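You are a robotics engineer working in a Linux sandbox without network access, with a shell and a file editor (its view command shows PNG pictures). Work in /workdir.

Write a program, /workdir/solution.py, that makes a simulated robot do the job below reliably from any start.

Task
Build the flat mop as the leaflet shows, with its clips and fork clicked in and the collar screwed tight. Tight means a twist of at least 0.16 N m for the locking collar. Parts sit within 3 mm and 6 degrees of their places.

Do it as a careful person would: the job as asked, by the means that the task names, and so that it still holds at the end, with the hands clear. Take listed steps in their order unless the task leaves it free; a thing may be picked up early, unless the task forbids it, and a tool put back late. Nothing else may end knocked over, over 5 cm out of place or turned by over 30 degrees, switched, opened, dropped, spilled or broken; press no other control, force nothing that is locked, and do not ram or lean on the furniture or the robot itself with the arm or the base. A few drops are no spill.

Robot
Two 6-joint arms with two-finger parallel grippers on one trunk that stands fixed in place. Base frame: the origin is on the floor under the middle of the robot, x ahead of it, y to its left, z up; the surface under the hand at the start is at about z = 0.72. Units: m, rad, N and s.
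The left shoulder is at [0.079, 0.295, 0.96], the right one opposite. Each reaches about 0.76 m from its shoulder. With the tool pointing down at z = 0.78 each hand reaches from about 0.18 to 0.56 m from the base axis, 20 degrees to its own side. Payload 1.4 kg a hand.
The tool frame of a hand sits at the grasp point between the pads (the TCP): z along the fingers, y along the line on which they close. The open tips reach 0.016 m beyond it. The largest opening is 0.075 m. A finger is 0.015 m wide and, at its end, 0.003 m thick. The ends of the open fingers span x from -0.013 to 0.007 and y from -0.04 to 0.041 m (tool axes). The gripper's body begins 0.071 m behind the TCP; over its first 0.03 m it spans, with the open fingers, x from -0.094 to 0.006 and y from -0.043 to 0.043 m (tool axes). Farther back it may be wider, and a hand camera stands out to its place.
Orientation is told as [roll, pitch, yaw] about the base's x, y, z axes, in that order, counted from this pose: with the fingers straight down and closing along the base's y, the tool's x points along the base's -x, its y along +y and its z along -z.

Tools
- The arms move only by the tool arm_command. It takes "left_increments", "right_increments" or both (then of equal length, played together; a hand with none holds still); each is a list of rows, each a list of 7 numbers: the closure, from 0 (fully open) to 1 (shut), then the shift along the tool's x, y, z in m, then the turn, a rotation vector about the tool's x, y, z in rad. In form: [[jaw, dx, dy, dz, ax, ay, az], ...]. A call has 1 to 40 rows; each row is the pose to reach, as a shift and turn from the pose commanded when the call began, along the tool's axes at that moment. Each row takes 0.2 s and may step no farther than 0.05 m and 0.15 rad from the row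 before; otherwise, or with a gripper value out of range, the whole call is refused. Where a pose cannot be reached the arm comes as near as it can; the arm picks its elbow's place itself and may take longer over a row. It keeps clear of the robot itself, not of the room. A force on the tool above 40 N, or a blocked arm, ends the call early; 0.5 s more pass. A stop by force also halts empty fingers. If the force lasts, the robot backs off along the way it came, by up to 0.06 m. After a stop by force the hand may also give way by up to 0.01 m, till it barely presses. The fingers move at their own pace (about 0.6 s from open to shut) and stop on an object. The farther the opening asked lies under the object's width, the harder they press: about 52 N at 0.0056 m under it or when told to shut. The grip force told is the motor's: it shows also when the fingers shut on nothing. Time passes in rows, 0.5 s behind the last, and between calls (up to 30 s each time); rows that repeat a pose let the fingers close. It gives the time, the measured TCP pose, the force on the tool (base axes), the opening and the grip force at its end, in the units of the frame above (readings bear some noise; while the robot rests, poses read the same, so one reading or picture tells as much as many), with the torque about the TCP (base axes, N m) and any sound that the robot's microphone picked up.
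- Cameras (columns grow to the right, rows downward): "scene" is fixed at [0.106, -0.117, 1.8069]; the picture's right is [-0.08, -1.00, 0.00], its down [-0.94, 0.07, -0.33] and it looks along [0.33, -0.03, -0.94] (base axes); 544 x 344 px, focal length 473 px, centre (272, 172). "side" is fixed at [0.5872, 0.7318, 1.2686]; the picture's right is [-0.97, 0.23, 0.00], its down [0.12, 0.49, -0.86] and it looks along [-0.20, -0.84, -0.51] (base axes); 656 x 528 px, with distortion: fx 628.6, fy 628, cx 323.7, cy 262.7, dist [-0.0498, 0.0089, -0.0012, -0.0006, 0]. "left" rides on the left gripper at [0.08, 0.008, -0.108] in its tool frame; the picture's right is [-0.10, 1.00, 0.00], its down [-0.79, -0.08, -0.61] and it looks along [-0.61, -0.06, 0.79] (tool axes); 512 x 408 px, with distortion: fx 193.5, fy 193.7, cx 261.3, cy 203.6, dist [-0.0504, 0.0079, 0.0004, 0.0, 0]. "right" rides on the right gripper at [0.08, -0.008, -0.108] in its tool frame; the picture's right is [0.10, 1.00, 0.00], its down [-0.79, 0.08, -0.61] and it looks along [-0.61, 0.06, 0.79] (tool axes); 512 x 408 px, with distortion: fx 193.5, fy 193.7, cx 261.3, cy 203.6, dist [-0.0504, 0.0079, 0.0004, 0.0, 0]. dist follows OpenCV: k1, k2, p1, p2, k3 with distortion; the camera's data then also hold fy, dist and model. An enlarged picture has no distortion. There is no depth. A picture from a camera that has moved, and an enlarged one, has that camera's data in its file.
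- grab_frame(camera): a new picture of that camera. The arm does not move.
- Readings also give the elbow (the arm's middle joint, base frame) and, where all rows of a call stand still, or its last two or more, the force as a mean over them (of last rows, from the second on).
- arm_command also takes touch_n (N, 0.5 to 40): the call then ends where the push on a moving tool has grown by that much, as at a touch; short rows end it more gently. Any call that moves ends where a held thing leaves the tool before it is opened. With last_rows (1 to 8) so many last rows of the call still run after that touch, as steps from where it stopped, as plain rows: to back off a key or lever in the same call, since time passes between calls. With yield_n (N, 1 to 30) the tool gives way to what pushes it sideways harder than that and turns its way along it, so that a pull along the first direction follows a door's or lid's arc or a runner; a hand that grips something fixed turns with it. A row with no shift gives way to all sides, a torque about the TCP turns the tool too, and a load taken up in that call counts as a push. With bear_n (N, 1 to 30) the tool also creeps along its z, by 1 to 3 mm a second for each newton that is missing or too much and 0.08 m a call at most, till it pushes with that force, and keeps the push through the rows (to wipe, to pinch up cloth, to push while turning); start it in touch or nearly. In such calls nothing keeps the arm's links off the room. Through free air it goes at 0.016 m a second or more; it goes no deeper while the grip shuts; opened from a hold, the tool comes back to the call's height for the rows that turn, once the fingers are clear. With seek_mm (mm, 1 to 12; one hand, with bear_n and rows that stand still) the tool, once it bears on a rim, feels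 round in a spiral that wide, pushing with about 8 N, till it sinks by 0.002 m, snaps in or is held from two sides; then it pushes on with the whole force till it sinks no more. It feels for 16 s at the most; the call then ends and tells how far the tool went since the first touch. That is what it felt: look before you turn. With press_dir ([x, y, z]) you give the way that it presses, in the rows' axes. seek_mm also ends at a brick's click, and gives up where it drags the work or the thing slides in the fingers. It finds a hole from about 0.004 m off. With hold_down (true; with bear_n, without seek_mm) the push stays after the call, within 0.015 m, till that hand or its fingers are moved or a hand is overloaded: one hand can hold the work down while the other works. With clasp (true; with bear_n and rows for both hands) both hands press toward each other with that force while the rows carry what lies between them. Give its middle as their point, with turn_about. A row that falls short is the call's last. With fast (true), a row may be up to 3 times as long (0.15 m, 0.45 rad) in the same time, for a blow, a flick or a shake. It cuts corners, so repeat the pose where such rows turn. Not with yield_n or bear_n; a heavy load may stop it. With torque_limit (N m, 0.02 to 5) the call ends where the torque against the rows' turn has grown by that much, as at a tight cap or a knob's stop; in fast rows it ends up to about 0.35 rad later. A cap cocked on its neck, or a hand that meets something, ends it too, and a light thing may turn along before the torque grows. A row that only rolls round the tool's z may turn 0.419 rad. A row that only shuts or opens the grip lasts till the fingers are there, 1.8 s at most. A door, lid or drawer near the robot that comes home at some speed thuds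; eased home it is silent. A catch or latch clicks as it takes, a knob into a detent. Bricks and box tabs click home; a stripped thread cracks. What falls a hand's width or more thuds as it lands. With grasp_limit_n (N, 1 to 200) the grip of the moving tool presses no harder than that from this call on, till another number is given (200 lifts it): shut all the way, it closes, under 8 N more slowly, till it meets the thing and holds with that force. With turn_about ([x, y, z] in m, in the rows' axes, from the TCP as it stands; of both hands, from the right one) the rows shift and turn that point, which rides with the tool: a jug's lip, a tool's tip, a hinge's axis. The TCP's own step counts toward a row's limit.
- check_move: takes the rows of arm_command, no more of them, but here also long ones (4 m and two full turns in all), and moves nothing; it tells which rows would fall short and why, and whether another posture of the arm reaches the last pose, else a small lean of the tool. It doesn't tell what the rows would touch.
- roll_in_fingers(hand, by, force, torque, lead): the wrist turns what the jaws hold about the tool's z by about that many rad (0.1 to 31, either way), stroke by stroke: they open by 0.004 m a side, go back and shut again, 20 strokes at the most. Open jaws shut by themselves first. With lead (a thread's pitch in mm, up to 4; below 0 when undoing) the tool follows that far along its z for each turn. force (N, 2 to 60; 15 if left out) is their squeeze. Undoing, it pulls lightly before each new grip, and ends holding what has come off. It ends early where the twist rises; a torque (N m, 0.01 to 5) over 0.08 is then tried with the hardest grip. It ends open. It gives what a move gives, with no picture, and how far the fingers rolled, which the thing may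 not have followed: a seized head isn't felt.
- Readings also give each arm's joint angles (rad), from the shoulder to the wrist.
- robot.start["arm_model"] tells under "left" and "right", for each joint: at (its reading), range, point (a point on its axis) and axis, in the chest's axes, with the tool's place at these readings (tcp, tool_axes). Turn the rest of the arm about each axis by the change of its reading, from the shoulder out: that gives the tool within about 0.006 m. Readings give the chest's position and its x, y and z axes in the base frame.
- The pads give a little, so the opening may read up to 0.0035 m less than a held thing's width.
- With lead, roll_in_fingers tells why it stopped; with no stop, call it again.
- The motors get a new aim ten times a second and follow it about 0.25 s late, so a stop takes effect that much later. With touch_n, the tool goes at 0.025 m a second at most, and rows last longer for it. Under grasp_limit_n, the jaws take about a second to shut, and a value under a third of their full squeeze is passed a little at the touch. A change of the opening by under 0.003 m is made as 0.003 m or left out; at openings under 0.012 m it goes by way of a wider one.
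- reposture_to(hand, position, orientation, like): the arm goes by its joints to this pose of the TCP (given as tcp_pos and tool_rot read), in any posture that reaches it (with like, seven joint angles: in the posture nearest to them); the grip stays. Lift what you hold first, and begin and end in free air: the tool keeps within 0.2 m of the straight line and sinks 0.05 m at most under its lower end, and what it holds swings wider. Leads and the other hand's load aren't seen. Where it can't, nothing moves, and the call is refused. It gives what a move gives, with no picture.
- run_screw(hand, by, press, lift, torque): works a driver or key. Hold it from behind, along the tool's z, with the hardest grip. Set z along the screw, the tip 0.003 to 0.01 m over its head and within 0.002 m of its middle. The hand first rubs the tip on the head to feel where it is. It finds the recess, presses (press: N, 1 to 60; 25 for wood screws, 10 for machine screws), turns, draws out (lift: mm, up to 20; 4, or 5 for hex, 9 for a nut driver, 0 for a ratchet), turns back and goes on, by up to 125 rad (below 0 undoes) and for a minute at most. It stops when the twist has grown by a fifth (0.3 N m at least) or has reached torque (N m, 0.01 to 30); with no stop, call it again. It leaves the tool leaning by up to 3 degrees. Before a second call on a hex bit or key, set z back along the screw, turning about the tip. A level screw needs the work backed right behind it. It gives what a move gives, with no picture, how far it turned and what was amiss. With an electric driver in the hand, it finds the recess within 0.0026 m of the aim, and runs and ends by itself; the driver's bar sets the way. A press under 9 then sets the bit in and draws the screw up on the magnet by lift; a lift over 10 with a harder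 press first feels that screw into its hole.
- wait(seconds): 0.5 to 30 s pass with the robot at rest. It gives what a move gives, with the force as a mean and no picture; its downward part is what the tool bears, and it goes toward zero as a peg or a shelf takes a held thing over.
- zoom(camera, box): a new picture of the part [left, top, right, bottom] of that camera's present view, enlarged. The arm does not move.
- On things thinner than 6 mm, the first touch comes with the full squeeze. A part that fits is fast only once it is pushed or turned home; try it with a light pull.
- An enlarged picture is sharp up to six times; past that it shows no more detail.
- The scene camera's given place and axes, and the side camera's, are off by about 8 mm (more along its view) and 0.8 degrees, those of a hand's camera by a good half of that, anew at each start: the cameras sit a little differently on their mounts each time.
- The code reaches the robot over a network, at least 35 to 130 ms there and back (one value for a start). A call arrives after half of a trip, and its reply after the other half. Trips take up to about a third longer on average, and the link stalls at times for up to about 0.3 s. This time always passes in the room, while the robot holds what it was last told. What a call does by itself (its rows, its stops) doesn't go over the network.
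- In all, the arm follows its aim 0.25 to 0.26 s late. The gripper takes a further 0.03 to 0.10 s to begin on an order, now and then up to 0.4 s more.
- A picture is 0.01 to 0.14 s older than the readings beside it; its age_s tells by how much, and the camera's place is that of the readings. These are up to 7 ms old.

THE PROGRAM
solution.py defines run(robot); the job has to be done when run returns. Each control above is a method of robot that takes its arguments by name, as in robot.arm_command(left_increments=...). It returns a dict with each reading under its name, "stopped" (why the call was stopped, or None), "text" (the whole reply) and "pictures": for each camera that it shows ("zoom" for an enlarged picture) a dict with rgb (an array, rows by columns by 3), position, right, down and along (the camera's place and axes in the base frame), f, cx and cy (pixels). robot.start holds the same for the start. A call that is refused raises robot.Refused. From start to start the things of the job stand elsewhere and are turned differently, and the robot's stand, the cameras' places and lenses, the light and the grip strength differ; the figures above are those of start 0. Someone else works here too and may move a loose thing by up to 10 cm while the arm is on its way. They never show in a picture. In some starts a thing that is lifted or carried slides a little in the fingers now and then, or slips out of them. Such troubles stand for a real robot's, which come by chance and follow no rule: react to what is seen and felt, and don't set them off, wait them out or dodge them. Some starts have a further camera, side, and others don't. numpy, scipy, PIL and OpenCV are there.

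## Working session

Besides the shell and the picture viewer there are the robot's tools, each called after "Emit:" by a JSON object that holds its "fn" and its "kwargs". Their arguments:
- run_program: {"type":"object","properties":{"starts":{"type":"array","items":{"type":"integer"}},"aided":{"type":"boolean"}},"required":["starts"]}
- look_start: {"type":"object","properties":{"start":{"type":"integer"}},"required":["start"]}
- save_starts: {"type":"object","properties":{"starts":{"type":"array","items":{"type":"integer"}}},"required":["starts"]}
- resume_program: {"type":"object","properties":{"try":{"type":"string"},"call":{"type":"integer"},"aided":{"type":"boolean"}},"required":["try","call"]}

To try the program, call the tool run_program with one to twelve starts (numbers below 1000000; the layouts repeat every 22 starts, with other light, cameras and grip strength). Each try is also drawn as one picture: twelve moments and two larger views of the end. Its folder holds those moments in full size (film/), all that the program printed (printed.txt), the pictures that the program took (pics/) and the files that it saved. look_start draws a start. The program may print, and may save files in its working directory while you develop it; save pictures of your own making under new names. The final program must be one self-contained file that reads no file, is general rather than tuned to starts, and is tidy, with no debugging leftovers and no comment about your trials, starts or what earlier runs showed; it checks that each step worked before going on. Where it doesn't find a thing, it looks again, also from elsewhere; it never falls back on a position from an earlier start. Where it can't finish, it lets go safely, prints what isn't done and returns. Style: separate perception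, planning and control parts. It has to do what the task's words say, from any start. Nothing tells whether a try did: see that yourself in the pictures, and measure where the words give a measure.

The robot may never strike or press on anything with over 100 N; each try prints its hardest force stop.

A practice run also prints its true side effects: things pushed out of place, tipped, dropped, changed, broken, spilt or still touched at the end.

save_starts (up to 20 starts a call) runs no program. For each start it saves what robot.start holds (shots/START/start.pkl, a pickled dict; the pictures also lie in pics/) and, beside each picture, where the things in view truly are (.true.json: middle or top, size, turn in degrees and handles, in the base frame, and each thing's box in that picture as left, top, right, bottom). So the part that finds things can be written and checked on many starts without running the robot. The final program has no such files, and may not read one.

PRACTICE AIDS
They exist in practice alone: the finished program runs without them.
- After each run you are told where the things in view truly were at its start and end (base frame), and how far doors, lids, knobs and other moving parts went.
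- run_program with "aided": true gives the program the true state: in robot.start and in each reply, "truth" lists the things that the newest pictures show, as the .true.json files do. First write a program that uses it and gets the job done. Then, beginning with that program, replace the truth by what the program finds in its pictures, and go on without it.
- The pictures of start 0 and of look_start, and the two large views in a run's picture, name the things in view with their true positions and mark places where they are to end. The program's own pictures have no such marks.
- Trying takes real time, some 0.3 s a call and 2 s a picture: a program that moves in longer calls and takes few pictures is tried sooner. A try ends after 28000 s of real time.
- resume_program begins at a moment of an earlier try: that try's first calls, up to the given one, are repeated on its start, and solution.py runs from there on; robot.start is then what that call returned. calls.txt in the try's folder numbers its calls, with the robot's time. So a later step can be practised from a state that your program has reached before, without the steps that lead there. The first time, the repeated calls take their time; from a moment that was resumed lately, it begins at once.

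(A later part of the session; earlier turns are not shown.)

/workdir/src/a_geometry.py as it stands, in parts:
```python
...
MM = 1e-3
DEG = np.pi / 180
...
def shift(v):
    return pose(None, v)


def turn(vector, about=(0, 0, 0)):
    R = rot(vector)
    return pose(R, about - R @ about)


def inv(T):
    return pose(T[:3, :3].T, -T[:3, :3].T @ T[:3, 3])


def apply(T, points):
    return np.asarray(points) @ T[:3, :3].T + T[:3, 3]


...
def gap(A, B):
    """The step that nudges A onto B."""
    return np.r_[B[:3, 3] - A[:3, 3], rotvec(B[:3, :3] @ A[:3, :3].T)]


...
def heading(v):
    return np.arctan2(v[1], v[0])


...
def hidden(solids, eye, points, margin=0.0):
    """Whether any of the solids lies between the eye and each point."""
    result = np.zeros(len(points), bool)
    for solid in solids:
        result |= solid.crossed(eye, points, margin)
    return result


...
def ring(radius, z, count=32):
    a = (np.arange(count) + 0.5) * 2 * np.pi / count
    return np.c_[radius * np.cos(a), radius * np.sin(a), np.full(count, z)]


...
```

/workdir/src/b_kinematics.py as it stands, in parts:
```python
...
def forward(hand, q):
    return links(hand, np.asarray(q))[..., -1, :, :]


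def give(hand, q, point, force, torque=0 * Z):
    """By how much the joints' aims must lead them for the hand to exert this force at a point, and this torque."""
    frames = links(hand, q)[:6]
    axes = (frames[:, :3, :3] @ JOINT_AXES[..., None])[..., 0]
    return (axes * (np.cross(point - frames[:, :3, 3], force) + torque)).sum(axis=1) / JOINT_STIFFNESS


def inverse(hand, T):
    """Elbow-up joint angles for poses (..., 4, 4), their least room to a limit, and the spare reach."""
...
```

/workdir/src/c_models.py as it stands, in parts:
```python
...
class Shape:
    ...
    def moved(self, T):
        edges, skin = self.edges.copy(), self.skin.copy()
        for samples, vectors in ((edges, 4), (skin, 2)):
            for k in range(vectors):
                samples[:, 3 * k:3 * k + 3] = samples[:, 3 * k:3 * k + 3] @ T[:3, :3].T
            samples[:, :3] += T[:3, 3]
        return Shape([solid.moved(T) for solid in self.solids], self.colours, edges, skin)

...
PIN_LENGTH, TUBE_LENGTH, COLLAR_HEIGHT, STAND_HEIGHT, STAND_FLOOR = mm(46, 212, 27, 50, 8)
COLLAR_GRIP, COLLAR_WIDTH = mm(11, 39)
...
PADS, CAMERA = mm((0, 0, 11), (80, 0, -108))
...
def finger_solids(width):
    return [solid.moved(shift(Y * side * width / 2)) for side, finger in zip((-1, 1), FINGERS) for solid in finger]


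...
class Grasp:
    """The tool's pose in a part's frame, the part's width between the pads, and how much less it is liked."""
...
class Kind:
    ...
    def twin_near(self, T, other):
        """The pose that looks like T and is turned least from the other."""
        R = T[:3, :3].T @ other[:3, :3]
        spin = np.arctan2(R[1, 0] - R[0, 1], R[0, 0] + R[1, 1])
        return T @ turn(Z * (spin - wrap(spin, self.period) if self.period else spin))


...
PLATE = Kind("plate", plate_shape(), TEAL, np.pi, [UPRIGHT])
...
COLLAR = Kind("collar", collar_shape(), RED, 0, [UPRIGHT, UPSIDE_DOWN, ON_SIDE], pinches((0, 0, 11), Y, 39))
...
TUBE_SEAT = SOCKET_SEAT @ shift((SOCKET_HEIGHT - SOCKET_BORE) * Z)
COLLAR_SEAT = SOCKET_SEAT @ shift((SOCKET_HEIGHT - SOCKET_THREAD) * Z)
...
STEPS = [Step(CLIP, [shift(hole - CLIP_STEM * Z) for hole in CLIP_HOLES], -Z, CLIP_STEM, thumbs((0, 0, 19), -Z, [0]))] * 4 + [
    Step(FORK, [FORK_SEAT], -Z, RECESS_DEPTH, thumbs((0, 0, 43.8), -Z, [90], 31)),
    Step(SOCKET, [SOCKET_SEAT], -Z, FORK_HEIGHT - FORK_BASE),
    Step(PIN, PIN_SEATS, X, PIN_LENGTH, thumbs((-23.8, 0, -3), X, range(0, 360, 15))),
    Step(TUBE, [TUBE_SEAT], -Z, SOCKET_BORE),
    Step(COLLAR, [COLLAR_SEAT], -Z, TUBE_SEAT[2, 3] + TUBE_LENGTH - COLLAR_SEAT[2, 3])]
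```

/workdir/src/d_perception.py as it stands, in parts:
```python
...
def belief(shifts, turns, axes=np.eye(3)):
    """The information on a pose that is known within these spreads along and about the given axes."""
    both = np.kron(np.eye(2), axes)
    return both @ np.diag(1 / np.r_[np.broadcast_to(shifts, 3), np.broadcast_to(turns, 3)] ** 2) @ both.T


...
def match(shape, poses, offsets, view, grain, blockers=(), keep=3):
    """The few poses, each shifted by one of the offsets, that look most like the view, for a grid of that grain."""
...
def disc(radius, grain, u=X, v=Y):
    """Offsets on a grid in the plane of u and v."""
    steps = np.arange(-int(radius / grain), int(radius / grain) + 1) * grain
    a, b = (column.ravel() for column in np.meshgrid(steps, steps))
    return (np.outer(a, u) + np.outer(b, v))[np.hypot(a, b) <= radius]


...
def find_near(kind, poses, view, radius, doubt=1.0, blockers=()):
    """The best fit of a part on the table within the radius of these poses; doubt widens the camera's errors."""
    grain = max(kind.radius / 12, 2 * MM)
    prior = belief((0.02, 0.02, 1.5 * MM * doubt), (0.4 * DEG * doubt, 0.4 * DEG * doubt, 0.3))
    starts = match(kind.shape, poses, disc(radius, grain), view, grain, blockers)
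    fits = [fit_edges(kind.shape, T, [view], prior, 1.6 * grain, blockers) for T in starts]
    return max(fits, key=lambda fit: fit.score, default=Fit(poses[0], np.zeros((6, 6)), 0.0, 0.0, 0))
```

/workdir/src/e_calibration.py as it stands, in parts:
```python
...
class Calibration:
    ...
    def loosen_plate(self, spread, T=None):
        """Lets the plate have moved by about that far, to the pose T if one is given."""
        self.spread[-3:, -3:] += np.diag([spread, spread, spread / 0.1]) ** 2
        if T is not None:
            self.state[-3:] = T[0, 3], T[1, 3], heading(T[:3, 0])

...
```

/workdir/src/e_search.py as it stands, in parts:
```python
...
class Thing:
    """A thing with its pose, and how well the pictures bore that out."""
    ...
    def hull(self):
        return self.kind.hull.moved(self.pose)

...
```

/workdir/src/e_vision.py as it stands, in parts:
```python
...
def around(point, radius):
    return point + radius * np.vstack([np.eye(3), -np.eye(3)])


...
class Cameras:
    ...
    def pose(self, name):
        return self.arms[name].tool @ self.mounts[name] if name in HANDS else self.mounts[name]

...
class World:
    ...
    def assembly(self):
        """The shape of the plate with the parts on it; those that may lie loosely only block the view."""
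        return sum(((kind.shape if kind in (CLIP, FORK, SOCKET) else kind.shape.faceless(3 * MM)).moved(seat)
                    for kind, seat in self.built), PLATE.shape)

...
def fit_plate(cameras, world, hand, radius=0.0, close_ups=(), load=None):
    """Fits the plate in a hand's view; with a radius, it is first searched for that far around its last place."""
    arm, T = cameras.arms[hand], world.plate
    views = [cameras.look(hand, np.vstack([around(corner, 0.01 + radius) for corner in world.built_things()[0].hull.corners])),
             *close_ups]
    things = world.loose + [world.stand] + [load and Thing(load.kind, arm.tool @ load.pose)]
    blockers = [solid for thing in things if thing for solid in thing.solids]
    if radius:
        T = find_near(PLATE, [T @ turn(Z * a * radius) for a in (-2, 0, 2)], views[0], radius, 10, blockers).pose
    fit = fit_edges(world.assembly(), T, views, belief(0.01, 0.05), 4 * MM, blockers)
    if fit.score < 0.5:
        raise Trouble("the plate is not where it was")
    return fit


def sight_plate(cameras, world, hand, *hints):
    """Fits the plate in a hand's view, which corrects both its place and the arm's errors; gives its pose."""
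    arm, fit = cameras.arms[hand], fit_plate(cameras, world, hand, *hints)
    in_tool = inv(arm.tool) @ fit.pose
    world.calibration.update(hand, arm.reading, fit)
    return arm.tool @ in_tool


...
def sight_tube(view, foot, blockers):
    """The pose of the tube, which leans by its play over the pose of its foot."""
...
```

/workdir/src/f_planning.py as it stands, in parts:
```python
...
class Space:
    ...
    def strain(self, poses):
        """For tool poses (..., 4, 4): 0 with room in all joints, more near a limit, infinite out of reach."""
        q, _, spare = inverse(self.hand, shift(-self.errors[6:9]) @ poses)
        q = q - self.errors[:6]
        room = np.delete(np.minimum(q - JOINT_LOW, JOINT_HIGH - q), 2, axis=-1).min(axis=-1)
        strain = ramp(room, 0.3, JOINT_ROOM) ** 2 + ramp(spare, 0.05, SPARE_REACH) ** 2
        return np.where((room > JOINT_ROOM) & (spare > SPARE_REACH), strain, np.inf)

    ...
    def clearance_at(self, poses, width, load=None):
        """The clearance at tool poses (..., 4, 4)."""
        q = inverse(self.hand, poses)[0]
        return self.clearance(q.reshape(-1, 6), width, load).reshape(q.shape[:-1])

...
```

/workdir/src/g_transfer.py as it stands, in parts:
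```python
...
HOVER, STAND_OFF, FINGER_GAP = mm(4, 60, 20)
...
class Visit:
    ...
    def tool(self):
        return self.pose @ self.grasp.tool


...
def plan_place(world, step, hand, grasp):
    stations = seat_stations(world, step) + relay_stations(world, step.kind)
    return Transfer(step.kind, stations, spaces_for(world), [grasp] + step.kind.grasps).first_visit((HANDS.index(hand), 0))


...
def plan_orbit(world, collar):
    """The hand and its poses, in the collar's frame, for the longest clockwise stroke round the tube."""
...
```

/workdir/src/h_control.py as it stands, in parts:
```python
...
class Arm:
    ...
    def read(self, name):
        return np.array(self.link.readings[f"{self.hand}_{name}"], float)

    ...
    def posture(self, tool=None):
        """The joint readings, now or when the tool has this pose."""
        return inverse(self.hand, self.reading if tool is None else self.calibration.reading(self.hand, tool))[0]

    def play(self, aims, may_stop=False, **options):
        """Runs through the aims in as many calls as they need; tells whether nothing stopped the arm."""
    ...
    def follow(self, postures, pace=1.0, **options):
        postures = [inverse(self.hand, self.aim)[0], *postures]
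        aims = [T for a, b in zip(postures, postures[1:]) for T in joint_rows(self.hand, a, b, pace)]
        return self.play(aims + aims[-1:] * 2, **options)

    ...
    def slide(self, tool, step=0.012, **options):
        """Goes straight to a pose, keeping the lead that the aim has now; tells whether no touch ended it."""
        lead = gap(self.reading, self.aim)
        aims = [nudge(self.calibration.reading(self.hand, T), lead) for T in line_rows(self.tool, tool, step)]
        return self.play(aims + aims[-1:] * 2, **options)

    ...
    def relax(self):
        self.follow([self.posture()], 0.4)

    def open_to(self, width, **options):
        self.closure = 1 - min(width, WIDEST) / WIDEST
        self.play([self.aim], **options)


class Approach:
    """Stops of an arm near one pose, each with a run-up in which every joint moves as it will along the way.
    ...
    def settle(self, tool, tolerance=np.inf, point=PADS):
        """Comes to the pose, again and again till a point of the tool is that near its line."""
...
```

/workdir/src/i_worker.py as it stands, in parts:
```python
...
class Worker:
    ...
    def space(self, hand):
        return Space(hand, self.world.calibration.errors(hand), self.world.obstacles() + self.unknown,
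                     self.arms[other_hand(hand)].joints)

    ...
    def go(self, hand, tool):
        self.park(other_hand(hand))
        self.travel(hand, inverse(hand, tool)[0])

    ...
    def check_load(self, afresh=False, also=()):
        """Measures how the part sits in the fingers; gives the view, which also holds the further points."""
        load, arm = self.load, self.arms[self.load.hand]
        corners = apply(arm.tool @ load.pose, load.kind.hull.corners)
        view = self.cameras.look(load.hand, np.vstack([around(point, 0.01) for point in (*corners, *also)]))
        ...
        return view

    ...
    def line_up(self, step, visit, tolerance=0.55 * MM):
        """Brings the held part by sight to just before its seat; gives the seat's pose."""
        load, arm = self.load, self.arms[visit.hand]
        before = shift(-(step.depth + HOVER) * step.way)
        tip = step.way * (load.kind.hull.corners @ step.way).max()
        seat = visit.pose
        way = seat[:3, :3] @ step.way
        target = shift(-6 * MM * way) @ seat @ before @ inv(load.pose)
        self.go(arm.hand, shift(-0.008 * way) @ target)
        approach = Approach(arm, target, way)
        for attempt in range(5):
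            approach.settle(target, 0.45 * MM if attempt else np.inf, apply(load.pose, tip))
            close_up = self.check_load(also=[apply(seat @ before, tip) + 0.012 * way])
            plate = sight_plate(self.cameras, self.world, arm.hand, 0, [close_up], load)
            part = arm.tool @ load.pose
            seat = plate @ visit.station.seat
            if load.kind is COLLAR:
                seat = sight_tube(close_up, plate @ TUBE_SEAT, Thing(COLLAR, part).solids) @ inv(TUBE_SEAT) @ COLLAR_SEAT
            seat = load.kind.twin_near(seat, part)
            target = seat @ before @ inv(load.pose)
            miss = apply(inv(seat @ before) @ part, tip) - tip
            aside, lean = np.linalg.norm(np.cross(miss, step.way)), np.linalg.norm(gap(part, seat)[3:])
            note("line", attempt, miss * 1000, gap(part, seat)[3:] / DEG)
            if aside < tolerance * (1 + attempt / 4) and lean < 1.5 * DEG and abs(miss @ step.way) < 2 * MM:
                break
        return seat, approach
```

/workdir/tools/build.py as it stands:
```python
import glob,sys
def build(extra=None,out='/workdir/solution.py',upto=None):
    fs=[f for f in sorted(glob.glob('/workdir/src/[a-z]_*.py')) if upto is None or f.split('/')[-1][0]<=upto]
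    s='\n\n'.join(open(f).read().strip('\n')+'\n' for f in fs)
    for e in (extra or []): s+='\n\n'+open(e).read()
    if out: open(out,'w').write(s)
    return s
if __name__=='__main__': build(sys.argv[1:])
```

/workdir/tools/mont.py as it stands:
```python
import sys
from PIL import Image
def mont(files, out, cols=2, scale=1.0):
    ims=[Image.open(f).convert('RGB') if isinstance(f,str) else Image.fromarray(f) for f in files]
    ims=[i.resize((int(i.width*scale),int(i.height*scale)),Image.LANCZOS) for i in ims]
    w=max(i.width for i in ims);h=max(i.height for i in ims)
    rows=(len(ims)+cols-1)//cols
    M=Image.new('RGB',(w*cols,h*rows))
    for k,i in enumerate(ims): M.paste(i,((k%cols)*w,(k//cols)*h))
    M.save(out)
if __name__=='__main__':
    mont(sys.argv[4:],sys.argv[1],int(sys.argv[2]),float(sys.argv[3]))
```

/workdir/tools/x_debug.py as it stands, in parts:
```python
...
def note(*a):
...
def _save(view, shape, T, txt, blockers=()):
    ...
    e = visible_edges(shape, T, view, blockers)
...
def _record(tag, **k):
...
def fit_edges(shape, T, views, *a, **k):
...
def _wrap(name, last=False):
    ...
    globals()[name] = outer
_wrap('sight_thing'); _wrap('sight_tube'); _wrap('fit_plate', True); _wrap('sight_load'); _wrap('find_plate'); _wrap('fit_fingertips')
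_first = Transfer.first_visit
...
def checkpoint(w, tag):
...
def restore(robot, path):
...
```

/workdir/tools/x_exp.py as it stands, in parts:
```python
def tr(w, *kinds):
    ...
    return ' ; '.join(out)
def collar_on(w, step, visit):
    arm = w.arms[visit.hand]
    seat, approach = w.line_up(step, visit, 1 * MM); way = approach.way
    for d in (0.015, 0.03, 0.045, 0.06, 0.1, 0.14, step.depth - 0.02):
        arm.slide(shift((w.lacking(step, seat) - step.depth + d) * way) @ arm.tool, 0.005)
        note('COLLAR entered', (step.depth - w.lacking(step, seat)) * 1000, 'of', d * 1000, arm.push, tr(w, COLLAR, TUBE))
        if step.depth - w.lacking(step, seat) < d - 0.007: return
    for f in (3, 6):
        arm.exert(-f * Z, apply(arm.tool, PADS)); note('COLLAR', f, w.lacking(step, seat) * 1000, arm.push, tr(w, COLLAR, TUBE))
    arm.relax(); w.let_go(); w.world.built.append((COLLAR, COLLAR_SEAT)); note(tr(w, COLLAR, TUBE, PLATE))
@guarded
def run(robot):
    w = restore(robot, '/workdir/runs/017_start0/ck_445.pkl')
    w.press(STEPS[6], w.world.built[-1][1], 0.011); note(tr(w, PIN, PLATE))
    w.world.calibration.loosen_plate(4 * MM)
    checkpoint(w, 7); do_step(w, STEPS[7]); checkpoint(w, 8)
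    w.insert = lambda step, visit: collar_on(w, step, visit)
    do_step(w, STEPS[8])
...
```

Emit:
{"fn": "resume_program", "kwargs": {"try": "017_start0", "call": 445, "aided": true}}

```text
start 0: the program ran to its end; ended at 758 s after 5 calls; force stops 0; side effects: none; picture: runs/018_start0/film.png
truly, at the start (base frame, m): mop plate middle [0.462, -0.093, 0.729], turned -89.0 degrees; handle socket middle [0.645, -0.103, 0.759], turned 95.0 degrees; pivot pin middle [0.448, 0.175, 0.728], turned 70.0 degrees; handle tube middle [0.508, -0.328, 0.834], turned -101.0 degrees; cloth clip middle [0.404, 0.083, 0.73], turned 164.0 degrees; cloth clip middle [0.634, -0.046, 0.73], turned 58.0 degrees; cloth clip middle [0.571, 0.071, 0.73], turned -161.0 degrees; cloth clip middle [0.392, 0.264, 0.73], turned -153.0 degrees; swivel fork middle [0.547, 0.167, 0.736], turned -36.0 degrees; locking collar middle [0.511, -0.432, 0.733], turned 143.0 degrees; brown card box lid flap middle [0.533, 0.325, 0.721], turned to 0.0 degrees (shut 90.0, open 0.0); brown card box right lid wing middle [0.432, 0.421, 0.721], turned to 0.0 degrees (shut 90.0, open 0.0); handle stand middle [0.508, -0.328, 0.745], turned -101.0 degrees; brown card box lid middle [0.533, 0.424, 0.721], turned to 0.0 degrees (shut 90.0, open 0.0); brown card box right back ear middle [0.422, 0.528, 0.721], turned to 0.0 degrees (shut 90.0, open 0.0); brown card box left lid wing middle [0.634, 0.421, 0.721], turned to 0.0 degrees (shut 90.0, open 0.0)
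truly, at the end (base frame, m): mop plate middle [0.458, -0.106, 0.729], turned -88.0 degrees; handle socket middle [0.458, -0.106, 0.783], turned 93.0 degrees; pivot pin middle [0.457, -0.085, 0.761], turned 93.0 degrees; handle tube middle [0.508, -0.328, 0.834], turned -101.0 degrees; cloth clip middle [0.438, -0.202, 0.739], turned -104.0 degrees; cloth clip middle [0.483, -0.201, 0.739], turned 27.0 degrees; cloth clip middle [0.478, -0.011, 0.739], turned -153.0 degrees; cloth clip middle [0.432, -0.012, 0.739], turned 69.0 degrees; swivel fork middle [0.458, -0.106, 0.751], turned 92.0 degrees; locking collar middle [0.511, -0.432, 0.733], turned 143.0 degrees; handle stand middle [0.508, -0.328, 0.745], turned -101.0 degrees; brown card box lid flap middle [0.533, 0.325, 0.721], turned to 0.0 degrees (shut 90.0, open 0.0); brown card box right lid wing middle [0.432, 0.421, 0.721], turned to 0.0 degrees (shut 90.0, open 0.0)
truly, parts that move: brown card box lid flap turns from 90 (shut) to 0 (open) degrees: 0 at the start, 0 to 0 on the way, 0 at the end; brown card box right lid wing turns from 90 (shut) to 0 (open) degrees: 0 at the start, 0 to 0 on the way, 0 at the end; brown card box lid turns from 90 (shut) to 0 (open) degrees: 0 at the start, 0 to 0 on the way, 0 at the end; brown card box right back ear turns from 90 (shut) to 0 (open) degrees: 0 at the start, 0 to 0 on the way, 0 at the end; brown card box left lid wing turns from 90 (shut) to 0 (open) degrees: 0 at the start, 0 to 0 on the way, 0 at the end; brown card box back wall turns from 90 (shut) to 0 (open) degrees: -0 at the start, -0 to -0 on the way, -0 at the end; brown card box left back ear turns from 90 (shut) to 0 (open) degrees: 0 at the start, 0 to 0 on the way, 0 at the end
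ended: Trouble('the plate is not where it was')
```

```bash
cd /workdir && grep -v "settle\|plate 0" runs/018_start0/log.txt | cut -c1-190 | tail -70
```

```text
[447 1s]   cmd right 1 {} F [ 0.1 -0.5  0.4] T [ 0.   -0.01  0.04] w 0.0 | 
[450 1s] Traceback (most recent call last):
  File "solution.py", line 2127, in run
    try: f(robot)
         ~^^^^^^^
  File "solution.py", line 2152, in run
    w.press(STEPS[6], w.world.built[-1][1], 0.011); note(tr(w, PIN, PLATE))
    ~~~~~~~^^^^^^^^^^^^^^^^^^^^^^^^^^^^^^^^^^^^^^^
  File "solution.py", line 1971, in press
    tool = sight_plate(self.cameras, self.world, arm.hand, 0.01) @ on_plate
           ~~~~~~~~~~~^^^^^^^^^^^^^^^^^^^^^^^^^^^^^^^^^^^^^^^^^^
  File "solution.py", line 1190, in sight_plate
    arm, fit = cameras.arms[hand], fit_plate(cameras, world, hand, *hints)
                                   ~~~~~~~~~^^^^^^^^^^^^^^^^^^^^^^^^^^^^^^
  File "solution.py", line 2073, in outer
    res = inner(*a, **k); return res
  File "solution.py", line 1184, in fit_plate
    raise Trouble("the plate is not where it was")
<run_path>.Trouble: the plate is not where it was

[450 1s] END
```

```bash
cd /workdir && grep "plate 0" runs/018_start0/log.txt; python tools/mont.py view/a.png 2 1 runs/018_start0/fit_450_plate.jpg runs/018_start0/film/*11*.png 2>&1 | tail -1; ls runs/018_start0/film
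```

```text
[450 1s]   plate 0.39 0.84 n180 err [ 10.7  -3.3 -11.8] true [0.458, -0.106, 0.729] yaw -88.0 tilt 0 yaw 90.6
00_491s.png
01_520s.png
02_550s.png
03_550s.png
04_580s.png
05_611s.png
06_644s.png
07_678s.png
08_716s.png
09_716s.png
10_756s.png
11_758s.png
```

View /workdir/runs/018_start0/fit_450_plate.jpg

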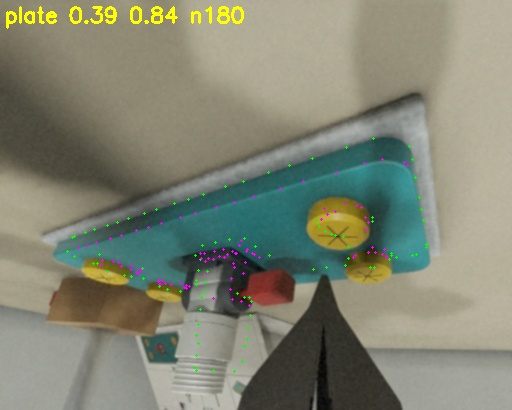

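```bash
cd /workdir && python - <<'EOF'
def sub(path, old, new, count=1):
    s = open(path).read(); assert old in s, (path, old); open(path, 'w').write(s.replace(old, new, count))
sub('src/e_vision.py', '''    if radius:
        T = find_near(PLATE, [T @ turn(Z * a * radius) for a in (-2, 0, 2)], views[0], radius, 10, blockers).pose
    fit = fit_edges(world.assembly(), T, views, belief(0.01, 0.05), 4 * MM, blockers)
    if fit.score < 0.5:
''', '''    shape, starts = world.assembly(), [T]
    if radius:
        turned, grain = [T @ turn(Z * a * radius) for a in (-4, -2, 0, 2, 4)], max(3 * MM, radius / 6)
        starts += match(shape, turned, disc(radius, grain), views[0], grain, blockers, keep=2)
    if radius > 0.02:
        starts.append(find_near(PLATE, turned[1:4], views[0], radius, 10, blockers).pose)
    fit = max((fit_edges(shape, T, views, belief(0.01, 0.05), 4 * MM, blockers) for T in starts), key=lambda fit: fit.score)
    if fit.score < 0.45:
''')
sub('tools/x_debug.py', "_wrap('fit_plate', True)", "_wrap('fit_plate')")
EOF
python tools/build.py tools/x_debug.py tools/x_exp.py
```

```text
(no output)
```

Emit:
{"fn": "resume_program", "kwargs": {"try": "017_start0", "call": 445, "aided": true}}

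```text
start 0: the program ran to its end; ended at 891 s after 75 calls; force stops 0; side effects: fm collar is still touched; picture: runs/019_start0/film.png
truly, at the start (base frame, m): mop plate middle [0.462, -0.093, 0.729], turned -89.0 degrees; handle socket middle [0.645, -0.103, 0.759], turned 95.0 degrees; pivot pin middle [0.448, 0.175, 0.728], turned 70.0 degrees; handle tube middle [0.508, -0.328, 0.834], turned -101.0 degrees; cloth clip middle [0.404, 0.083, 0.73], turned 164.0 degrees; cloth clip middle [0.634, -0.046, 0.73], turned 58.0 degrees; cloth clip middle [0.571, 0.071, 0.73], turned -161.0 degrees; cloth clip middle [0.392, 0.264, 0.73], turned -153.0 degrees; swivel fork middle [0.547, 0.167, 0.736], turned -36.0 degrees; locking collar middle [0.511, -0.432, 0.733], turned 143.0 degrees; brown card box lid flap middle [0.533, 0.325, 0.721], turned to 0.0 degrees (shut 90.0, open 0.0); brown card box right lid wing middle [0.432, 0.421, 0.721], turned to 0.0 degrees (shut 90.0, open 0.0); handle stand middle [0.508, -0.328, 0.745], turned -101.0 degrees; brown card box lid middle [0.533, 0.424, 0.721], turned to 0.0 degrees (shut 90.0, open 0.0); brown card box right back ear middle [0.422, 0.528, 0.721], turned to 0.0 degrees (shut 90.0, open 0.0); brown card box left lid wing middle [0.634, 0.421, 0.721], turned to 0.0 degrees (shut 90.0, open 0.0)
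truly, at the end (base frame, m): mop plate middle [0.458, -0.106, 0.729], turned -88.0 degrees; handle socket middle [0.458, -0.106, 0.783], turned 93.0 degrees; pivot pin middle [0.458, -0.095, 0.762], turned 92.0 degrees; handle tube middle [0.458, -0.106, 0.888], turned -72.0 degrees; cloth clip middle [0.438, -0.202, 0.739], turned -104.0 degrees; cloth clip middle [0.484, -0.201, 0.739], turned 27.0 degrees; cloth clip middle [0.478, -0.011, 0.739], turned -153.0 degrees; cloth clip middle [0.432, -0.012, 0.739], turned 69.0 degrees; swivel fork middle [0.458, -0.106, 0.751], turned 92.0 degrees; locking collar middle [0.454, -0.103, 1.012], turned 172.0 degrees; handle stand middle [0.507, -0.328, 0.745], turned -101.0 degrees; brown card box right lid wing middle [0.432, 0.421, 0.721], turned to 0.0 degrees (shut 90.0, open 0.0); brown card box lid flap middle [0.533, 0.325, 0.721], turned to 0.0 degrees (shut 90.0, open 0.0)
truly, parts that move: brown card box lid flap turns from 90 (shut) to 0 (open) degrees: 0 at the start, 0 to 0 on the way, 0 at the end; brown card box right lid wing turns from 90 (shut) to 0 (open) degrees: 0 at the start, 0 to 0 on the way, 0 at the end; brown card box lid turns from 90 (shut) to 0 (open) degrees: 0 at the start, 0 to 0 on the way, 0 at the end; brown card box right back ear turns from 90 (shut) to 0 (open) degrees: 0 at the start, 0 to 0 on the way, 0 at the end; brown card box left lid wing turns from 90 (shut) to 0 (open) degrees: 0 at the start, 0 to 0 on the way, 0 at the end
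ended: Trouble('the tube is not seen in the socket')
```

```bash
cd /workdir && grep -v "settle\|plate 0" runs/019_start0/log.txt | cut -c1-190 | tail -70
```

```text
[447 1s]   cmd right 1 {} F [ 0.2 -0.2 -0.5] T [ 0.   -0.03  0.03] w 0.0 | 
[452 1s] pushed [ 2.46 -1.44  2.38] [-0.7 -2.   0.8]
[453 1s] plate [0.458, -0.106, 0.729] y-88.0 t0 ; pin [0.457, -0.096, 0.762] y92.0 t29
[453 1s] CHECKPOINT 7
[453 1s] plan r-22,r-22 cost 0.465 at [ 0.51 -0.33  0.84]
[454 1s]   cmd right 1 {} F [-0.8 -0.3  0.5] T [-0.03  0.03  0.01] w 42.0 | 
[458 2s]   thing 0.84 0.92 n86 tube err [ 2.5 -1.9  0.4] true [0.508, -0.328, 0.834] yaw -101.0 tilt 0 yaw -12.4
[461 2s] pick miss [ 0.47  0.54 -0.02]
[462 2s]   cmd right 1 {} F [-1.2  0.1  1.7] T [ 0.    0.02 -0.02] w 20.6 | 
[464 2s]   load 0.78 0.92 n104 [-0.61 -0.27 -0.55  0.14 -0.14  0.04]
[464 2s] plan r-22 cost 0.321 at [ 0.46 -0.1   0.89]
[464 2s] CHECKPOINT holding
[467 2s]   load 0.86 0.90 n103 [ 0.38  0.03 -0.22 -0.04  0.25  0.02]
[468 3s] line 0 [-2.16  4.69  5.04] [0.   0.07 0.  ]
[470 3s]   load 0.83 0.90 n108 [ 0.65  0.07  0.35 -0.1   0.47  0.04]
[471 3s] line 1 [ 0.22 -0.91  0.02] [ 0.74  0.76 -0.  ]
[473 3s]   load 0.83 0.92 n108 [ 0.46 -0.03  0.07 -0.01  0.18  0.05]
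[474 3s] line 2 [ 0.59 -0.64  0.55] [ 0.15 -0.05 -0.  ]
[477 3s]   load 0.89 0.92 n109 [ 0.1  -0.02  0.09 -0.    0.09  0.07]
[478 3s] line 3 [-0.08 -0.02  0.16] [0.09 0.39 0.  ]
[479 3s] IN tube [0. 0.] entered 12.099 [ 0.1 -0.  -0.3]
[480 3s] LACK 0.431 [-0.1 -1.1 -2.1]
[481 3s] LACK 4 -0.498 [-1.9 -1.4 -5.3] []
[482 3s] LACK 8 -1.294 [ -2.   -0.8 -10.3] []
[483 3s] RELAX 0.296 [-2.8 -1.3 -1.5]
[484 3s]   cmd right 1 {} F [1.3 0.1 1.4] T [-0.05 -0.08  0.  ] w 37.6 | 
[487 4s] SEATED [ 0.33  0.58  0.75  0.05 -0.02  0.  ] 0.695 err [ 1.9  1.  -0.4] true [0.458, -0.106, 0.888] yaw -72.0 tilt 0
[487 4s] CHECKPOINT 8
[487 5s] plan r0,r0,r-49,r-48 cost 5.224 at [ 0.52 -0.43  0.74]
[488 5s]   cmd right 1 {} F [-0.1 -0.7 -1.1] T [-0.03 -0.02  0.  ] w 58.6 | 
[491 6s]   thing 0.93 0.83 n148 collar err [ 3.  -2.6  1.2] true [0.511, -0.432, 0.733] yaw 143.0 tilt 0 yaw -12.1
[493 6s] pick miss [ 0.27 -1.76 -0.03]
[494 6s]   cmd right 1 {} F [ 1.8 -0.2  1.8] T [ 0.02 -0.03  0.01] w 37.8 | 
[496 6s]   load 0.80 0.88 n119 [-1.56 -0.   -1.76  0.15 -0.43 -0.06]
[496 8s] plan r0,r-49,r-48 cost 5.301 at [ 0.51 -0.33  0.79]
[498 8s]   load 0.85 0.86 n117 [-0.26  0.08  0.25  0.09  2.17 -0.06]
[501 8s] down [ 1.06 -0.22  1.06] [-0.8 -0.9 -2.4]
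[503 8s]   cmd right 1 {} F [0.1 0.  1.2] T [-0.02  0.01  0.01] w 54.8 | 
[505 8s]   thing 0.91 0.87 n148 collar err [ 3.4 -1.2  0.7] true [0.51, -0.33, 0.783] yaw 144.0 tilt 0 yaw -11.2
[505 9s] plan r-49,r-48 cost 2.364 at [ 0.51 -0.34  0.79]
[506 9s]   cmd right 1 {} F [-0.1  0.5 -1.9] T [ 0.    0.03 -0.04] w 58.8 | 
[510 9s]   thing 0.93 0.85 n148 collar err [ 2.4 -0.7  1.4] true [0.51, -0.33, 0.783] yaw 144.0 tilt 0 yaw -17.1
[513 9s] pick miss [ 1.55 -0.86  0.63]
[514 9s]   cmd right 1 {} F [-1.  -0.1  0.4] T [-0.03  0.02  0.01] w 37.2 | 
[516 10s]   load 0.70 0.62 n101 [ 0.5  -0.05 -0.3  -0.08  3.   -0.19]
[516 10s] plan r-45 cost 1.665 at [ 0.46 -0.11  0.82]
[516 10s] CHECKPOINT holding
[519 10s]   load 0.81 0.58 n103 [ 0.28  0.04 -0.01 -0.09  1.48 -0.18]
[520 10s] 2020, in do_step
    return worker.insert(step, visit)
           ~~~~~~~~~~~~~^^^^^^^^^^^^^
  File "solution.py", line 2159, in <lambda>
    w.insert = lambda step, visit: collar_on(w, step, visit)
                                   ~~~~~~~~~^^^^^^^^^^^^^^^^
  File "solution.py", line 2145, in collar_on
    seat, approach = w.line_up(step, visit, 1 * MM); way = approach.way
                     ~~~~~~~~~^^^^^^^^^^^^^^^^^^^^^
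  File "solution.py", line 1906, in line_up
    seat = sight_tube(close_up, plate @ TUBE_SEAT, Thing(COLLAR, part).solids) @ inv(TUBE_SEAT) @ COLLAR_SEAT
           ~~~~~~~~~~^^^^^^^^^^^^^^^^^^^^^^^^^^^^^^^^^^^^^^^^^^^^^^^^^^^^^^^^^
  File "solution.py", line 2077, in outer
    res = inner(*a, **k); return res
  File "solution.py", line 1246, in sight_tube
    raise Trouble("the tube is not seen in the socket")
<run_path>.Trouble: the tube is not seen in the socket

[520 10s] END
```

```bash
cd /workdir && ls runs/019_start0/ | tail -12; grep "plate 0\|tube 0" runs/019_start0/log.txt | tail -3; python tools/mont.py view/a.png 3 0.8 runs/019_start0/fit_496_load.jpg runs/019_start0/fit_510_thing.jpg runs/019_start0/fit_516_load.jpg runs/019_start0/fit_519_load.jpg runs/019_start0/fit_520_plate.jpg runs/019_start0/film/11*.png
```

```text
fit_496_load.jpg
fit_498_load.jpg
fit_505_thing.jpg
fit_510_thing.jpg
fit_516_load.jpg
fit_519_load.jpg
fit_520_plate.jpg
log.txt
pics
printed.txt
rec
solution.py
[478 3s]   plate 0.70 0.90 n313 err [ 2.8 -1.2  0.2] true [0.458, -0.106, 0.729] yaw -88.0 tilt 0 yaw 91.6
[486 4s]   plate 0.69 0.89 n143 err [2.1 1.2 0.3] true [0.458, -0.106, 0.729] yaw -88.0 tilt 0 yaw 91.9
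[520 10s]   plate 0.75 0.83 n197 err [ 3.2 -0.3  0.9] true [0.458, -0.106, 0.729] yaw -88.0 tilt 0 yaw 91.5
```

View /workdir/view/a.png

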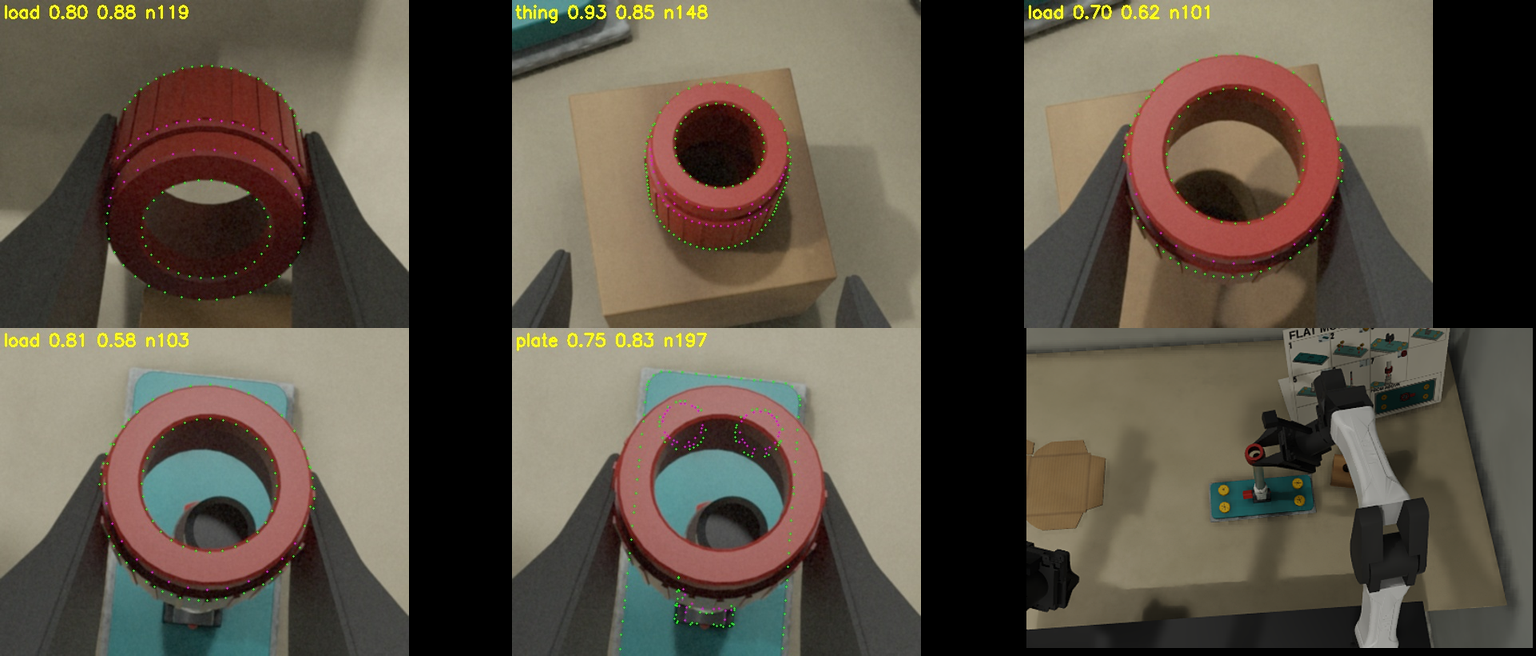

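```bash
cd /workdir && python - <<'EOF'
def sub(path, old, new, count=1):
    s = open(path).read(); assert old in s, (path, old); open(path, 'w').write(s.replace(old, new, count))
sub('src/i_worker.py', '''            seat = plate @ visit.station.seat
            if load.kind is COLLAR:
                seat = sight_tube(close_up, plate @ TUBE_SEAT, Thing(COLLAR, part).solids) @ inv(TUBE_SEAT) @ COLLAR_SEAT
            seat = load.kind.twin_near(seat, part)
''', '''            seat = load.kind.twin_near(plate @ visit.station.seat, part)
''')
s = open('src/i_worker.py').read()
s += '''
    def line_up_collar(self, step, visit):
        """Brings the collar over the tube, whose top it would hide from there and is so seen from beside it."""
        load, arm = self.load, self.arms[visit.hand]
        before = shift((step.depth + HOVER) * Z)
        top = apply(self.world.plate @ TUBE_SEAT, TUBE_LENGTH * Z)
        look = beside(self.space(arm.hand), visit.pose @ before @ inv(load.pose), load, top)
        self.go(arm.hand, shift(0.01 * Z) @ look)
        approach = Approach(arm, look, -Z)
        approach.settle(look)
        view = self.check_load(also=[top - 0.04 * Z, *around(top, 0.015)])
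        blockers = Thing(COLLAR, arm.tool @ load.pose).solids
        plate = sight_plate(self.cameras, self.world, arm.hand, 0.01, (), load)
        view.camera = self.cameras.pose(arm.hand)
        seat = COLLAR.twin_near(sight_tube(view, plate @ TUBE_SEAT, blockers) @ inv(TUBE_SEAT) @ COLLAR_SEAT, visit.pose)
        target = seat @ before @ inv(load.pose)
        arm.slide(shift(0.008 * Z) @ target)
        approach.settle(target, 0.5 * MM)
        return seat, approach
'''
open('src/i_worker.py', 'w').write(s)
s = open('src/f_planning.py').read()
s += '''

def beside(space, tool, load, point):
    """A pose near the tool's from which its camera sees the most around a point past the load and the fingers."""
    poses = np.array([shift(offset) @ tool for offset in np.vstack([ring(r, 0.006, 12) for r in (0.035, 0.05)])])
    solids = finger_solids(load.width) + [load.kind.hull.moved(load.pose)]
    spots = np.vstack([point + ring(0.012, z, 8) for z in (0, -0.022)])
    unseen = np.array([hidden(solids, CAMERA, apply(inv(T), spots), 2 * MM).mean() for T in poses])
    cost = 3 * unseen + 0.3 * space.strain(poses) + 10 * np.linalg.norm((poses - tool)[:, :3, 3], axis=1)
    return poses[np.where(space.clearance_at(poses, load.width, load.cloud) > 5 * MM, cost, np.inf).argmin()]
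'''
open('src/f_planning.py', 'w').write(s)
s = open('tools/x_exp.py').read()
s = s.replace("w.line_up(step, visit, 1 * MM)", "w.line_up_collar(step, visit)")
s = s[:s.index('@guarded')] + '''@guarded
def run(robot):
    w = restore(robot, '/workdir/runs/019_start0/ck_516.pkl'); load = w.load
    visit = plan_place(w.world, STEPS[8], load.hand, Grasp(inv(load.pose), load.width))
    collar_on(w, STEPS[8], visit)
    checkpoint(w, 'end')
'''
open('tools/x_exp.py', 'w').write(s)
EOF
python tools/build.py tools/x_debug.py tools/x_exp.py
```

```text
(no output)
```

Emit:
{"fn": "resume_program", "kwargs": {"try": "019_start0", "call": 516, "aided": true}}

```text
start 0: the program ran to its end; ended at 919 s after 19 calls; force stops 0; side effects: none; picture: runs/020_start0/film.png
truly, at the start (base frame, m): mop plate middle [0.462, -0.093, 0.729], turned -89.0 degrees; handle socket middle [0.645, -0.103, 0.759], turned 95.0 degrees; pivot pin middle [0.448, 0.175, 0.728], turned 70.0 degrees; handle tube middle [0.508, -0.328, 0.834], turned -101.0 degrees; cloth clip middle [0.404, 0.083, 0.73], turned 164.0 degrees; cloth clip middle [0.634, -0.046, 0.73], turned 58.0 degrees; cloth clip middle [0.571, 0.071, 0.73], turned -161.0 degrees; cloth clip middle [0.392, 0.264, 0.73], turned -153.0 degrees; swivel fork middle [0.547, 0.167, 0.736], turned -36.0 degrees; locking collar middle [0.511, -0.432, 0.733], turned 143.0 degrees; brown card box lid flap middle [0.533, 0.325, 0.721], turned to 0.0 degrees (shut 90.0, open 0.0); brown card box right lid wing middle [0.432, 0.421, 0.721], turned to 0.0 degrees (shut 90.0, open 0.0); handle stand middle [0.508, -0.328, 0.745], turned -101.0 degrees; brown card box lid middle [0.533, 0.424, 0.721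], turned to 0.0 degrees (shut 90.0, open 0.0); brown card box right back ear middle [0.422, 0.528, 0.721], turned to 0.0 degrees (shut 90.0, open 0.0); brown card box left lid wing middle [0.634, 0.421, 0.721], turned to 0.0 degrees (shut 90.0, open 0.0)
truly, at the end (base frame, m): mop plate middle [0.458, -0.106, 0.729], turned -88.0 degrees; handle socket middle [0.458, -0.107, 0.783], turned 92.0 degrees; pivot pin middle [0.458, -0.095, 0.762], turned 92.0 degrees; handle tube middle [0.458, -0.106, 0.888], turned -72.0 degrees; cloth clip middle [0.438, -0.202, 0.739], turned -104.0 degrees; cloth clip middle [0.483, -0.201, 0.739], turned 27.0 degrees; cloth clip middle [0.478, -0.011, 0.739], turned -153.0 degrees; cloth clip middle [0.432, -0.012, 0.739], turned 69.0 degrees; swivel fork middle [0.458, -0.106, 0.751], turned 92.0 degrees; locking collar middle [0.458, -0.107, 0.826], turned 174.0 degrees; handle stand middle [0.507, -0.328, 0.745], turned -101.0 degrees; leaflet middle [0.757, -0.397, 0.853], turned -78.0 degrees; brown card box right lid wing middle [0.432, 0.421, 0.721], turned to 0.0 degrees (shut 90.0, open 0.0); brown card box lid flap middle [0.533, 0.325, 0.721], turned to 0.0 degrees (shut 90.0, open 0.0)
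truly, parts that move: brown card box lid flap turns from 90 (shut) to 0 (open) degrees: 0 at the start, 0 to 0 on the way, 0 at the end; brown card box right lid wing turns from 90 (shut) to 0 (open) degrees: 0 at the start, 0 to 0 on the way, 0 at the end; brown card box lid turns from 90 (shut) to 0 (open) degrees: 0 at the start, 0 to 0 on the way, 0 at the end; brown card box right back ear turns from 90 (shut) to 0 (open) degrees: 0 at the start, 0 to 0 on the way, 0 at the end; brown card box left lid wing turns from 90 (shut) to 0 (open) degrees: 0 at the start, 0 to 0 on the way, 0 at the end
```

```bash
cd /workdir && cat runs/020_start0/log.txt | cut -c1-190 | tail -40; python tools/mont.py view/a.png 3 0.8 runs/020_start0/fit_*_tube.jpg runs/020_start0/film/11*.png
```

```text
[516 1s] plan r-45 cost 1.665 at [ 0.46 -0.11  0.82]
[518 1s]    settle [-2.75  1.12 -0.72]
[519 1s]   load 0.78 0.52 n105 [ 0.43  0.09  0.01 -0.13  2.21 -0.34]
[520 2s]   plate 0.69 0.84 n111 err [ 2.7 -1.1  0.5] true [0.458, -0.106, 0.729] yaw -88.0 tilt 0 yaw 91.4
[520 2s]   tube 0.96 0.90 n120 [-0.52  0.09 -0.6 ]
[522 2s]    settle [-0.69  0.76 -0.57]
[523 2s]    settle [-0.26 -0.15  0.52]
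[524 2s] COLLAR entered 15.590 of 15.000 [ 0.4 -0.4 -0.6] tube [0.458, -0.106, 0.888] y-72.0 t0 ; collar [0.458, -0.106, 0.991] y171.0 t7
[525 2s] COLLAR entered 29.878 of 30.000 [0.7 0.2 0.1] tube [0.458, -0.106, 0.888] y-72.0 t0 ; collar [0.458, -0.106, 0.977] y171.0 t7
[526 2s] COLLAR entered 45.148 of 45.000 [-0.5 -0.1  0.3] tube [0.458, -0.105, 0.888] y-72.0 t0 ; collar [0.459, -0.106, 0.961] y171.0 t7
[527 2s] COLLAR entered 60.628 of 60.000 [-0.  -0.2 -0.6] tube [0.459, -0.106, 0.888] y-72.0 t0 ; collar [0.459, -0.107, 0.946] y171.0 t7
[528 2s] COLLAR entered 99.855 of 100.000 [-0.5 -0.3 -0.7] tube [0.458, -0.106, 0.888] y-72.0 t0 ; collar [0.459, -0.107, 0.907] y171.0 t7
[529 2s] COLLAR entered 139.144 of 140.000 [-0.3 -0.8 -0.6] tube [0.459, -0.106, 0.888] y-72.0 t0 ; collar [0.459, -0.107, 0.867] y171.0 t7
[530 2s] COLLAR entered 168.963 of 169.500 [-0.4 -0.6 -0.7] tube [0.459, -0.105, 0.888] y-72.0 t0 ; collar [0.46, -0.107, 0.837] y171.0 t7
[531 2s] COLLAR 3 19.445 [-0.7 -0.6 -3.7] tube [0.459, -0.104, 0.888] y-72.0 t0 ; collar [0.459, -0.106, 0.837] y171.0 t6
[532 2s] COLLAR 6 18.163 [-1.3  1.  -6.2] tube [0.458, -0.103, 0.888] y-72.0 t1 ; collar [0.459, -0.105, 0.837] y171.0 t6
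[534 2s]   cmd right 1 {} F [-1.   0.7  0.9] T [ 0.07 -0.04  0.01] w 55.2 | 
[535 2s] plate [0.458, -0.106, 0.729] y-88.0 t0 ; tube [0.458, -0.106, 0.888] y-72.0 t0 ; collar [0.458, -0.107, 0.826] y174.0 t0
[535 2s] CHECKPOINT end
[535 2s] END
```

```bash
cd /workdir && python - <<'EOF'
s = open('tools/x_exp.py').read()
s = s[:s.index('def collar_on')] + '''def stroke(w, hand, local, collar, press, grip, **opts):
    arm = w.arms[hand]; tools = collar @ local
    ap = Approach(arm, tools[0], tools[1][:3, 3] - tools[0][:3, 3]); ap.settle(tools[0], 0.7 * MM)
    lead = ap.leads[-1]
    arm.open_to(0, grasp_limit_n=grip); note(' gripped', arm.width * 1000, arm.read('gripper_force'), tr(w, COLLAR))
    centre = apply(collar, COLLAR_GRIP * Z)
    def aim(T, f):
        q = arm.posture(T); return forward(hand, q + lead * (f == 0) + give(hand, q, centre, -f * Z))
    arm.follow([inverse(hand, aim(tools[0], press))[0]], 0.3)
    half = len(tools) // 2
    for part in (tools[1:half], tools[half:]):
        aims = [aim(T, press) for T in part]
        ok = arm.play(aims + aims[-1:] * 2, may_stop=True, **opts)
        note(' turned', ok, 'yaw %.1f' % np.degrees(heading(arm.tool[:3, 1])), 'off', (apply(arm.tool, PADS) - centre) * 1000, 'F', arm.push, 'T', arm.read('torque'), tr(w, COLLAR, PLATE), arm.heard)
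        if not ok: break
    arm.relax(); arm.open_to(COLLAR_WIDTH + FINGER_GAP)
    arm.follow([arm.posture(T) for T in tools[::-4]] + [arm.posture(tools[0])])
@guarded
def run(robot):
    w = restore(robot, '/workdir/runs/020_start0/ck_535.pkl')
    on = COLLAR_SEAT @ shift(0.008 * Z)
    hand, local = plan_orbit(w.world, w.world.plate @ on); arm = w.arms[hand]
    arm.open_to(COLLAR_WIDTH + FINGER_GAP)
    w.go(hand, w.world.plate @ on @ local[0] @ shift(-0.04 * Z)); arm.slide(w.world.plate @ on @ local[0], 0.006)
    for k in range(7):
        w.world.calibration.loosen_plate(3 * MM)
        plate = sight_plate(w.cameras, w.world, hand, 0.01)
        T = plate @ on
        view = w.cameras.look(hand, np.vstack([around(c, 0.012) for c in apply(T, COLLAR.hull.corners)]))
        fit = fit_edges(COLLAR.shape, T, [view], belief(3 * MM, 1 * DEG), 3 * MM); _save(view, COLLAR.shape, fit.pose, 'collar'); _record('seated', view=view, kind='collar', T=T, plate=plate)
        note('K', k, 'collar', gap(T, fit.pose)[:3] * 1000, fit.score)
        on = on @ shift(Z * gap(T, fit.pose)[2])
        checkpoint(w, k)
        stroke(w, hand, local, plate @ on, 6, 10)
    checkpoint(w, 'end')
'''
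open('tools/x_exp.py', 'w').write(s)
EOF
python tools/build.py tools/x_debug.py tools/x_exp.py
```

```text
(no output)
```

Emit:
{"fn": "resume_program", "kwargs": {"try": "020_start0", "call": 535, "aided": true}}

```text
start 0: the program ran to its end; ended at 1130 s after 92 calls; force stops 0; side effects: none; picture: runs/021_start0/film.png
truly, at the start (base frame, m): mop plate middle [0.462, -0.093, 0.729], turned -89.0 degrees; handle socket middle [0.645, -0.103, 0.759], turned 95.0 degrees; pivot pin middle [0.448, 0.175, 0.728], turned 70.0 degrees; handle tube middle [0.508, -0.328, 0.834], turned -101.0 degrees; cloth clip middle [0.404, 0.083, 0.73], turned 164.0 degrees; cloth clip middle [0.634, -0.046, 0.73], turned 58.0 degrees; cloth clip middle [0.571, 0.071, 0.73], turned -161.0 degrees; cloth clip middle [0.392, 0.264, 0.73], turned -153.0 degrees; swivel fork middle [0.547, 0.167, 0.736], turned -36.0 degrees; locking collar middle [0.511, -0.432, 0.733], turned 143.0 degrees; brown card box lid flap middle [0.533, 0.325, 0.721], turned to 0.0 degrees (shut 90.0, open 0.0); brown card box right lid wing middle [0.432, 0.421, 0.721], turned to 0.0 degrees (shut 90.0, open 0.0); handle stand middle [0.508, -0.328, 0.745], turned -101.0 degrees; brown card box lid middle [0.533, 0.424, 0.721], turned to 0.0 degrees (shut 90.0, open 0.0); brown card box right back ear middle [0.422, 0.528, 0.721], turned to 0.0 degrees (shut 90.0, open 0.0); brown card box left lid wing middle [0.634, 0.421, 0.721], turned to 0.0 degrees (shut 90.0, open 0.0)
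truly, at the end (base frame, m): mop plate middle [0.457, -0.106, 0.729], turned -88.0 degrees; handle socket middle [0.457, -0.106, 0.783], turned 89.0 degrees; pivot pin middle [0.457, -0.095, 0.762], turned 91.0 degrees; handle tube middle [0.458, -0.106, 0.888], turned -74.0 degrees; cloth clip middle [0.437, -0.202, 0.739], turned -104.0 degrees; cloth clip middle [0.483, -0.2, 0.739], turned 27.0 degrees; cloth clip middle [0.478, -0.01, 0.739], turned -153.0 degrees; cloth clip middle [0.432, -0.012, 0.739], turned 69.0 degrees; swivel fork middle [0.457, -0.106, 0.751], turned 92.0 degrees; locking collar middle [0.457, -0.106, 0.818], turned -24.0 degrees; handle stand middle [0.507, -0.328, 0.745], turned -101.0 degrees; brown card box right lid wing middle [0.432, 0.421, 0.721], turned to 0.0 degrees (shut 90.0, open 0.0); leaflet middle [0.757, -0.397, 0.853], turned -78.0 degrees; brown card box lid flap middle [0.533, 0.325, 0.721], turned to 0.0 degrees (shut 90.0, open 0.0)
truly, parts that move: brown card box lid flap turns from 90 (shut) to 0 (open) degrees: 0 at the start, 0 to 0 on the way, 0 at the end; brown card box right lid wing turns from 90 (shut) to 0 (open) degrees: 0 at the start, 0 to 0 on the way, 0 at the end; brown card box lid turns from 90 (shut) to 0 (open) degrees: 0 at the start, 0 to 0 on the way, 0 at the end; brown card box right back ear turns from 90 (shut) to 0 (open) degrees: 0 at the start, 0 to 0 on the way, 0 at the end; brown card box left lid wing turns from 90 (shut) to 0 (open) degrees: 0 at the start, 0 to 0 on the way, 0 at the end
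```

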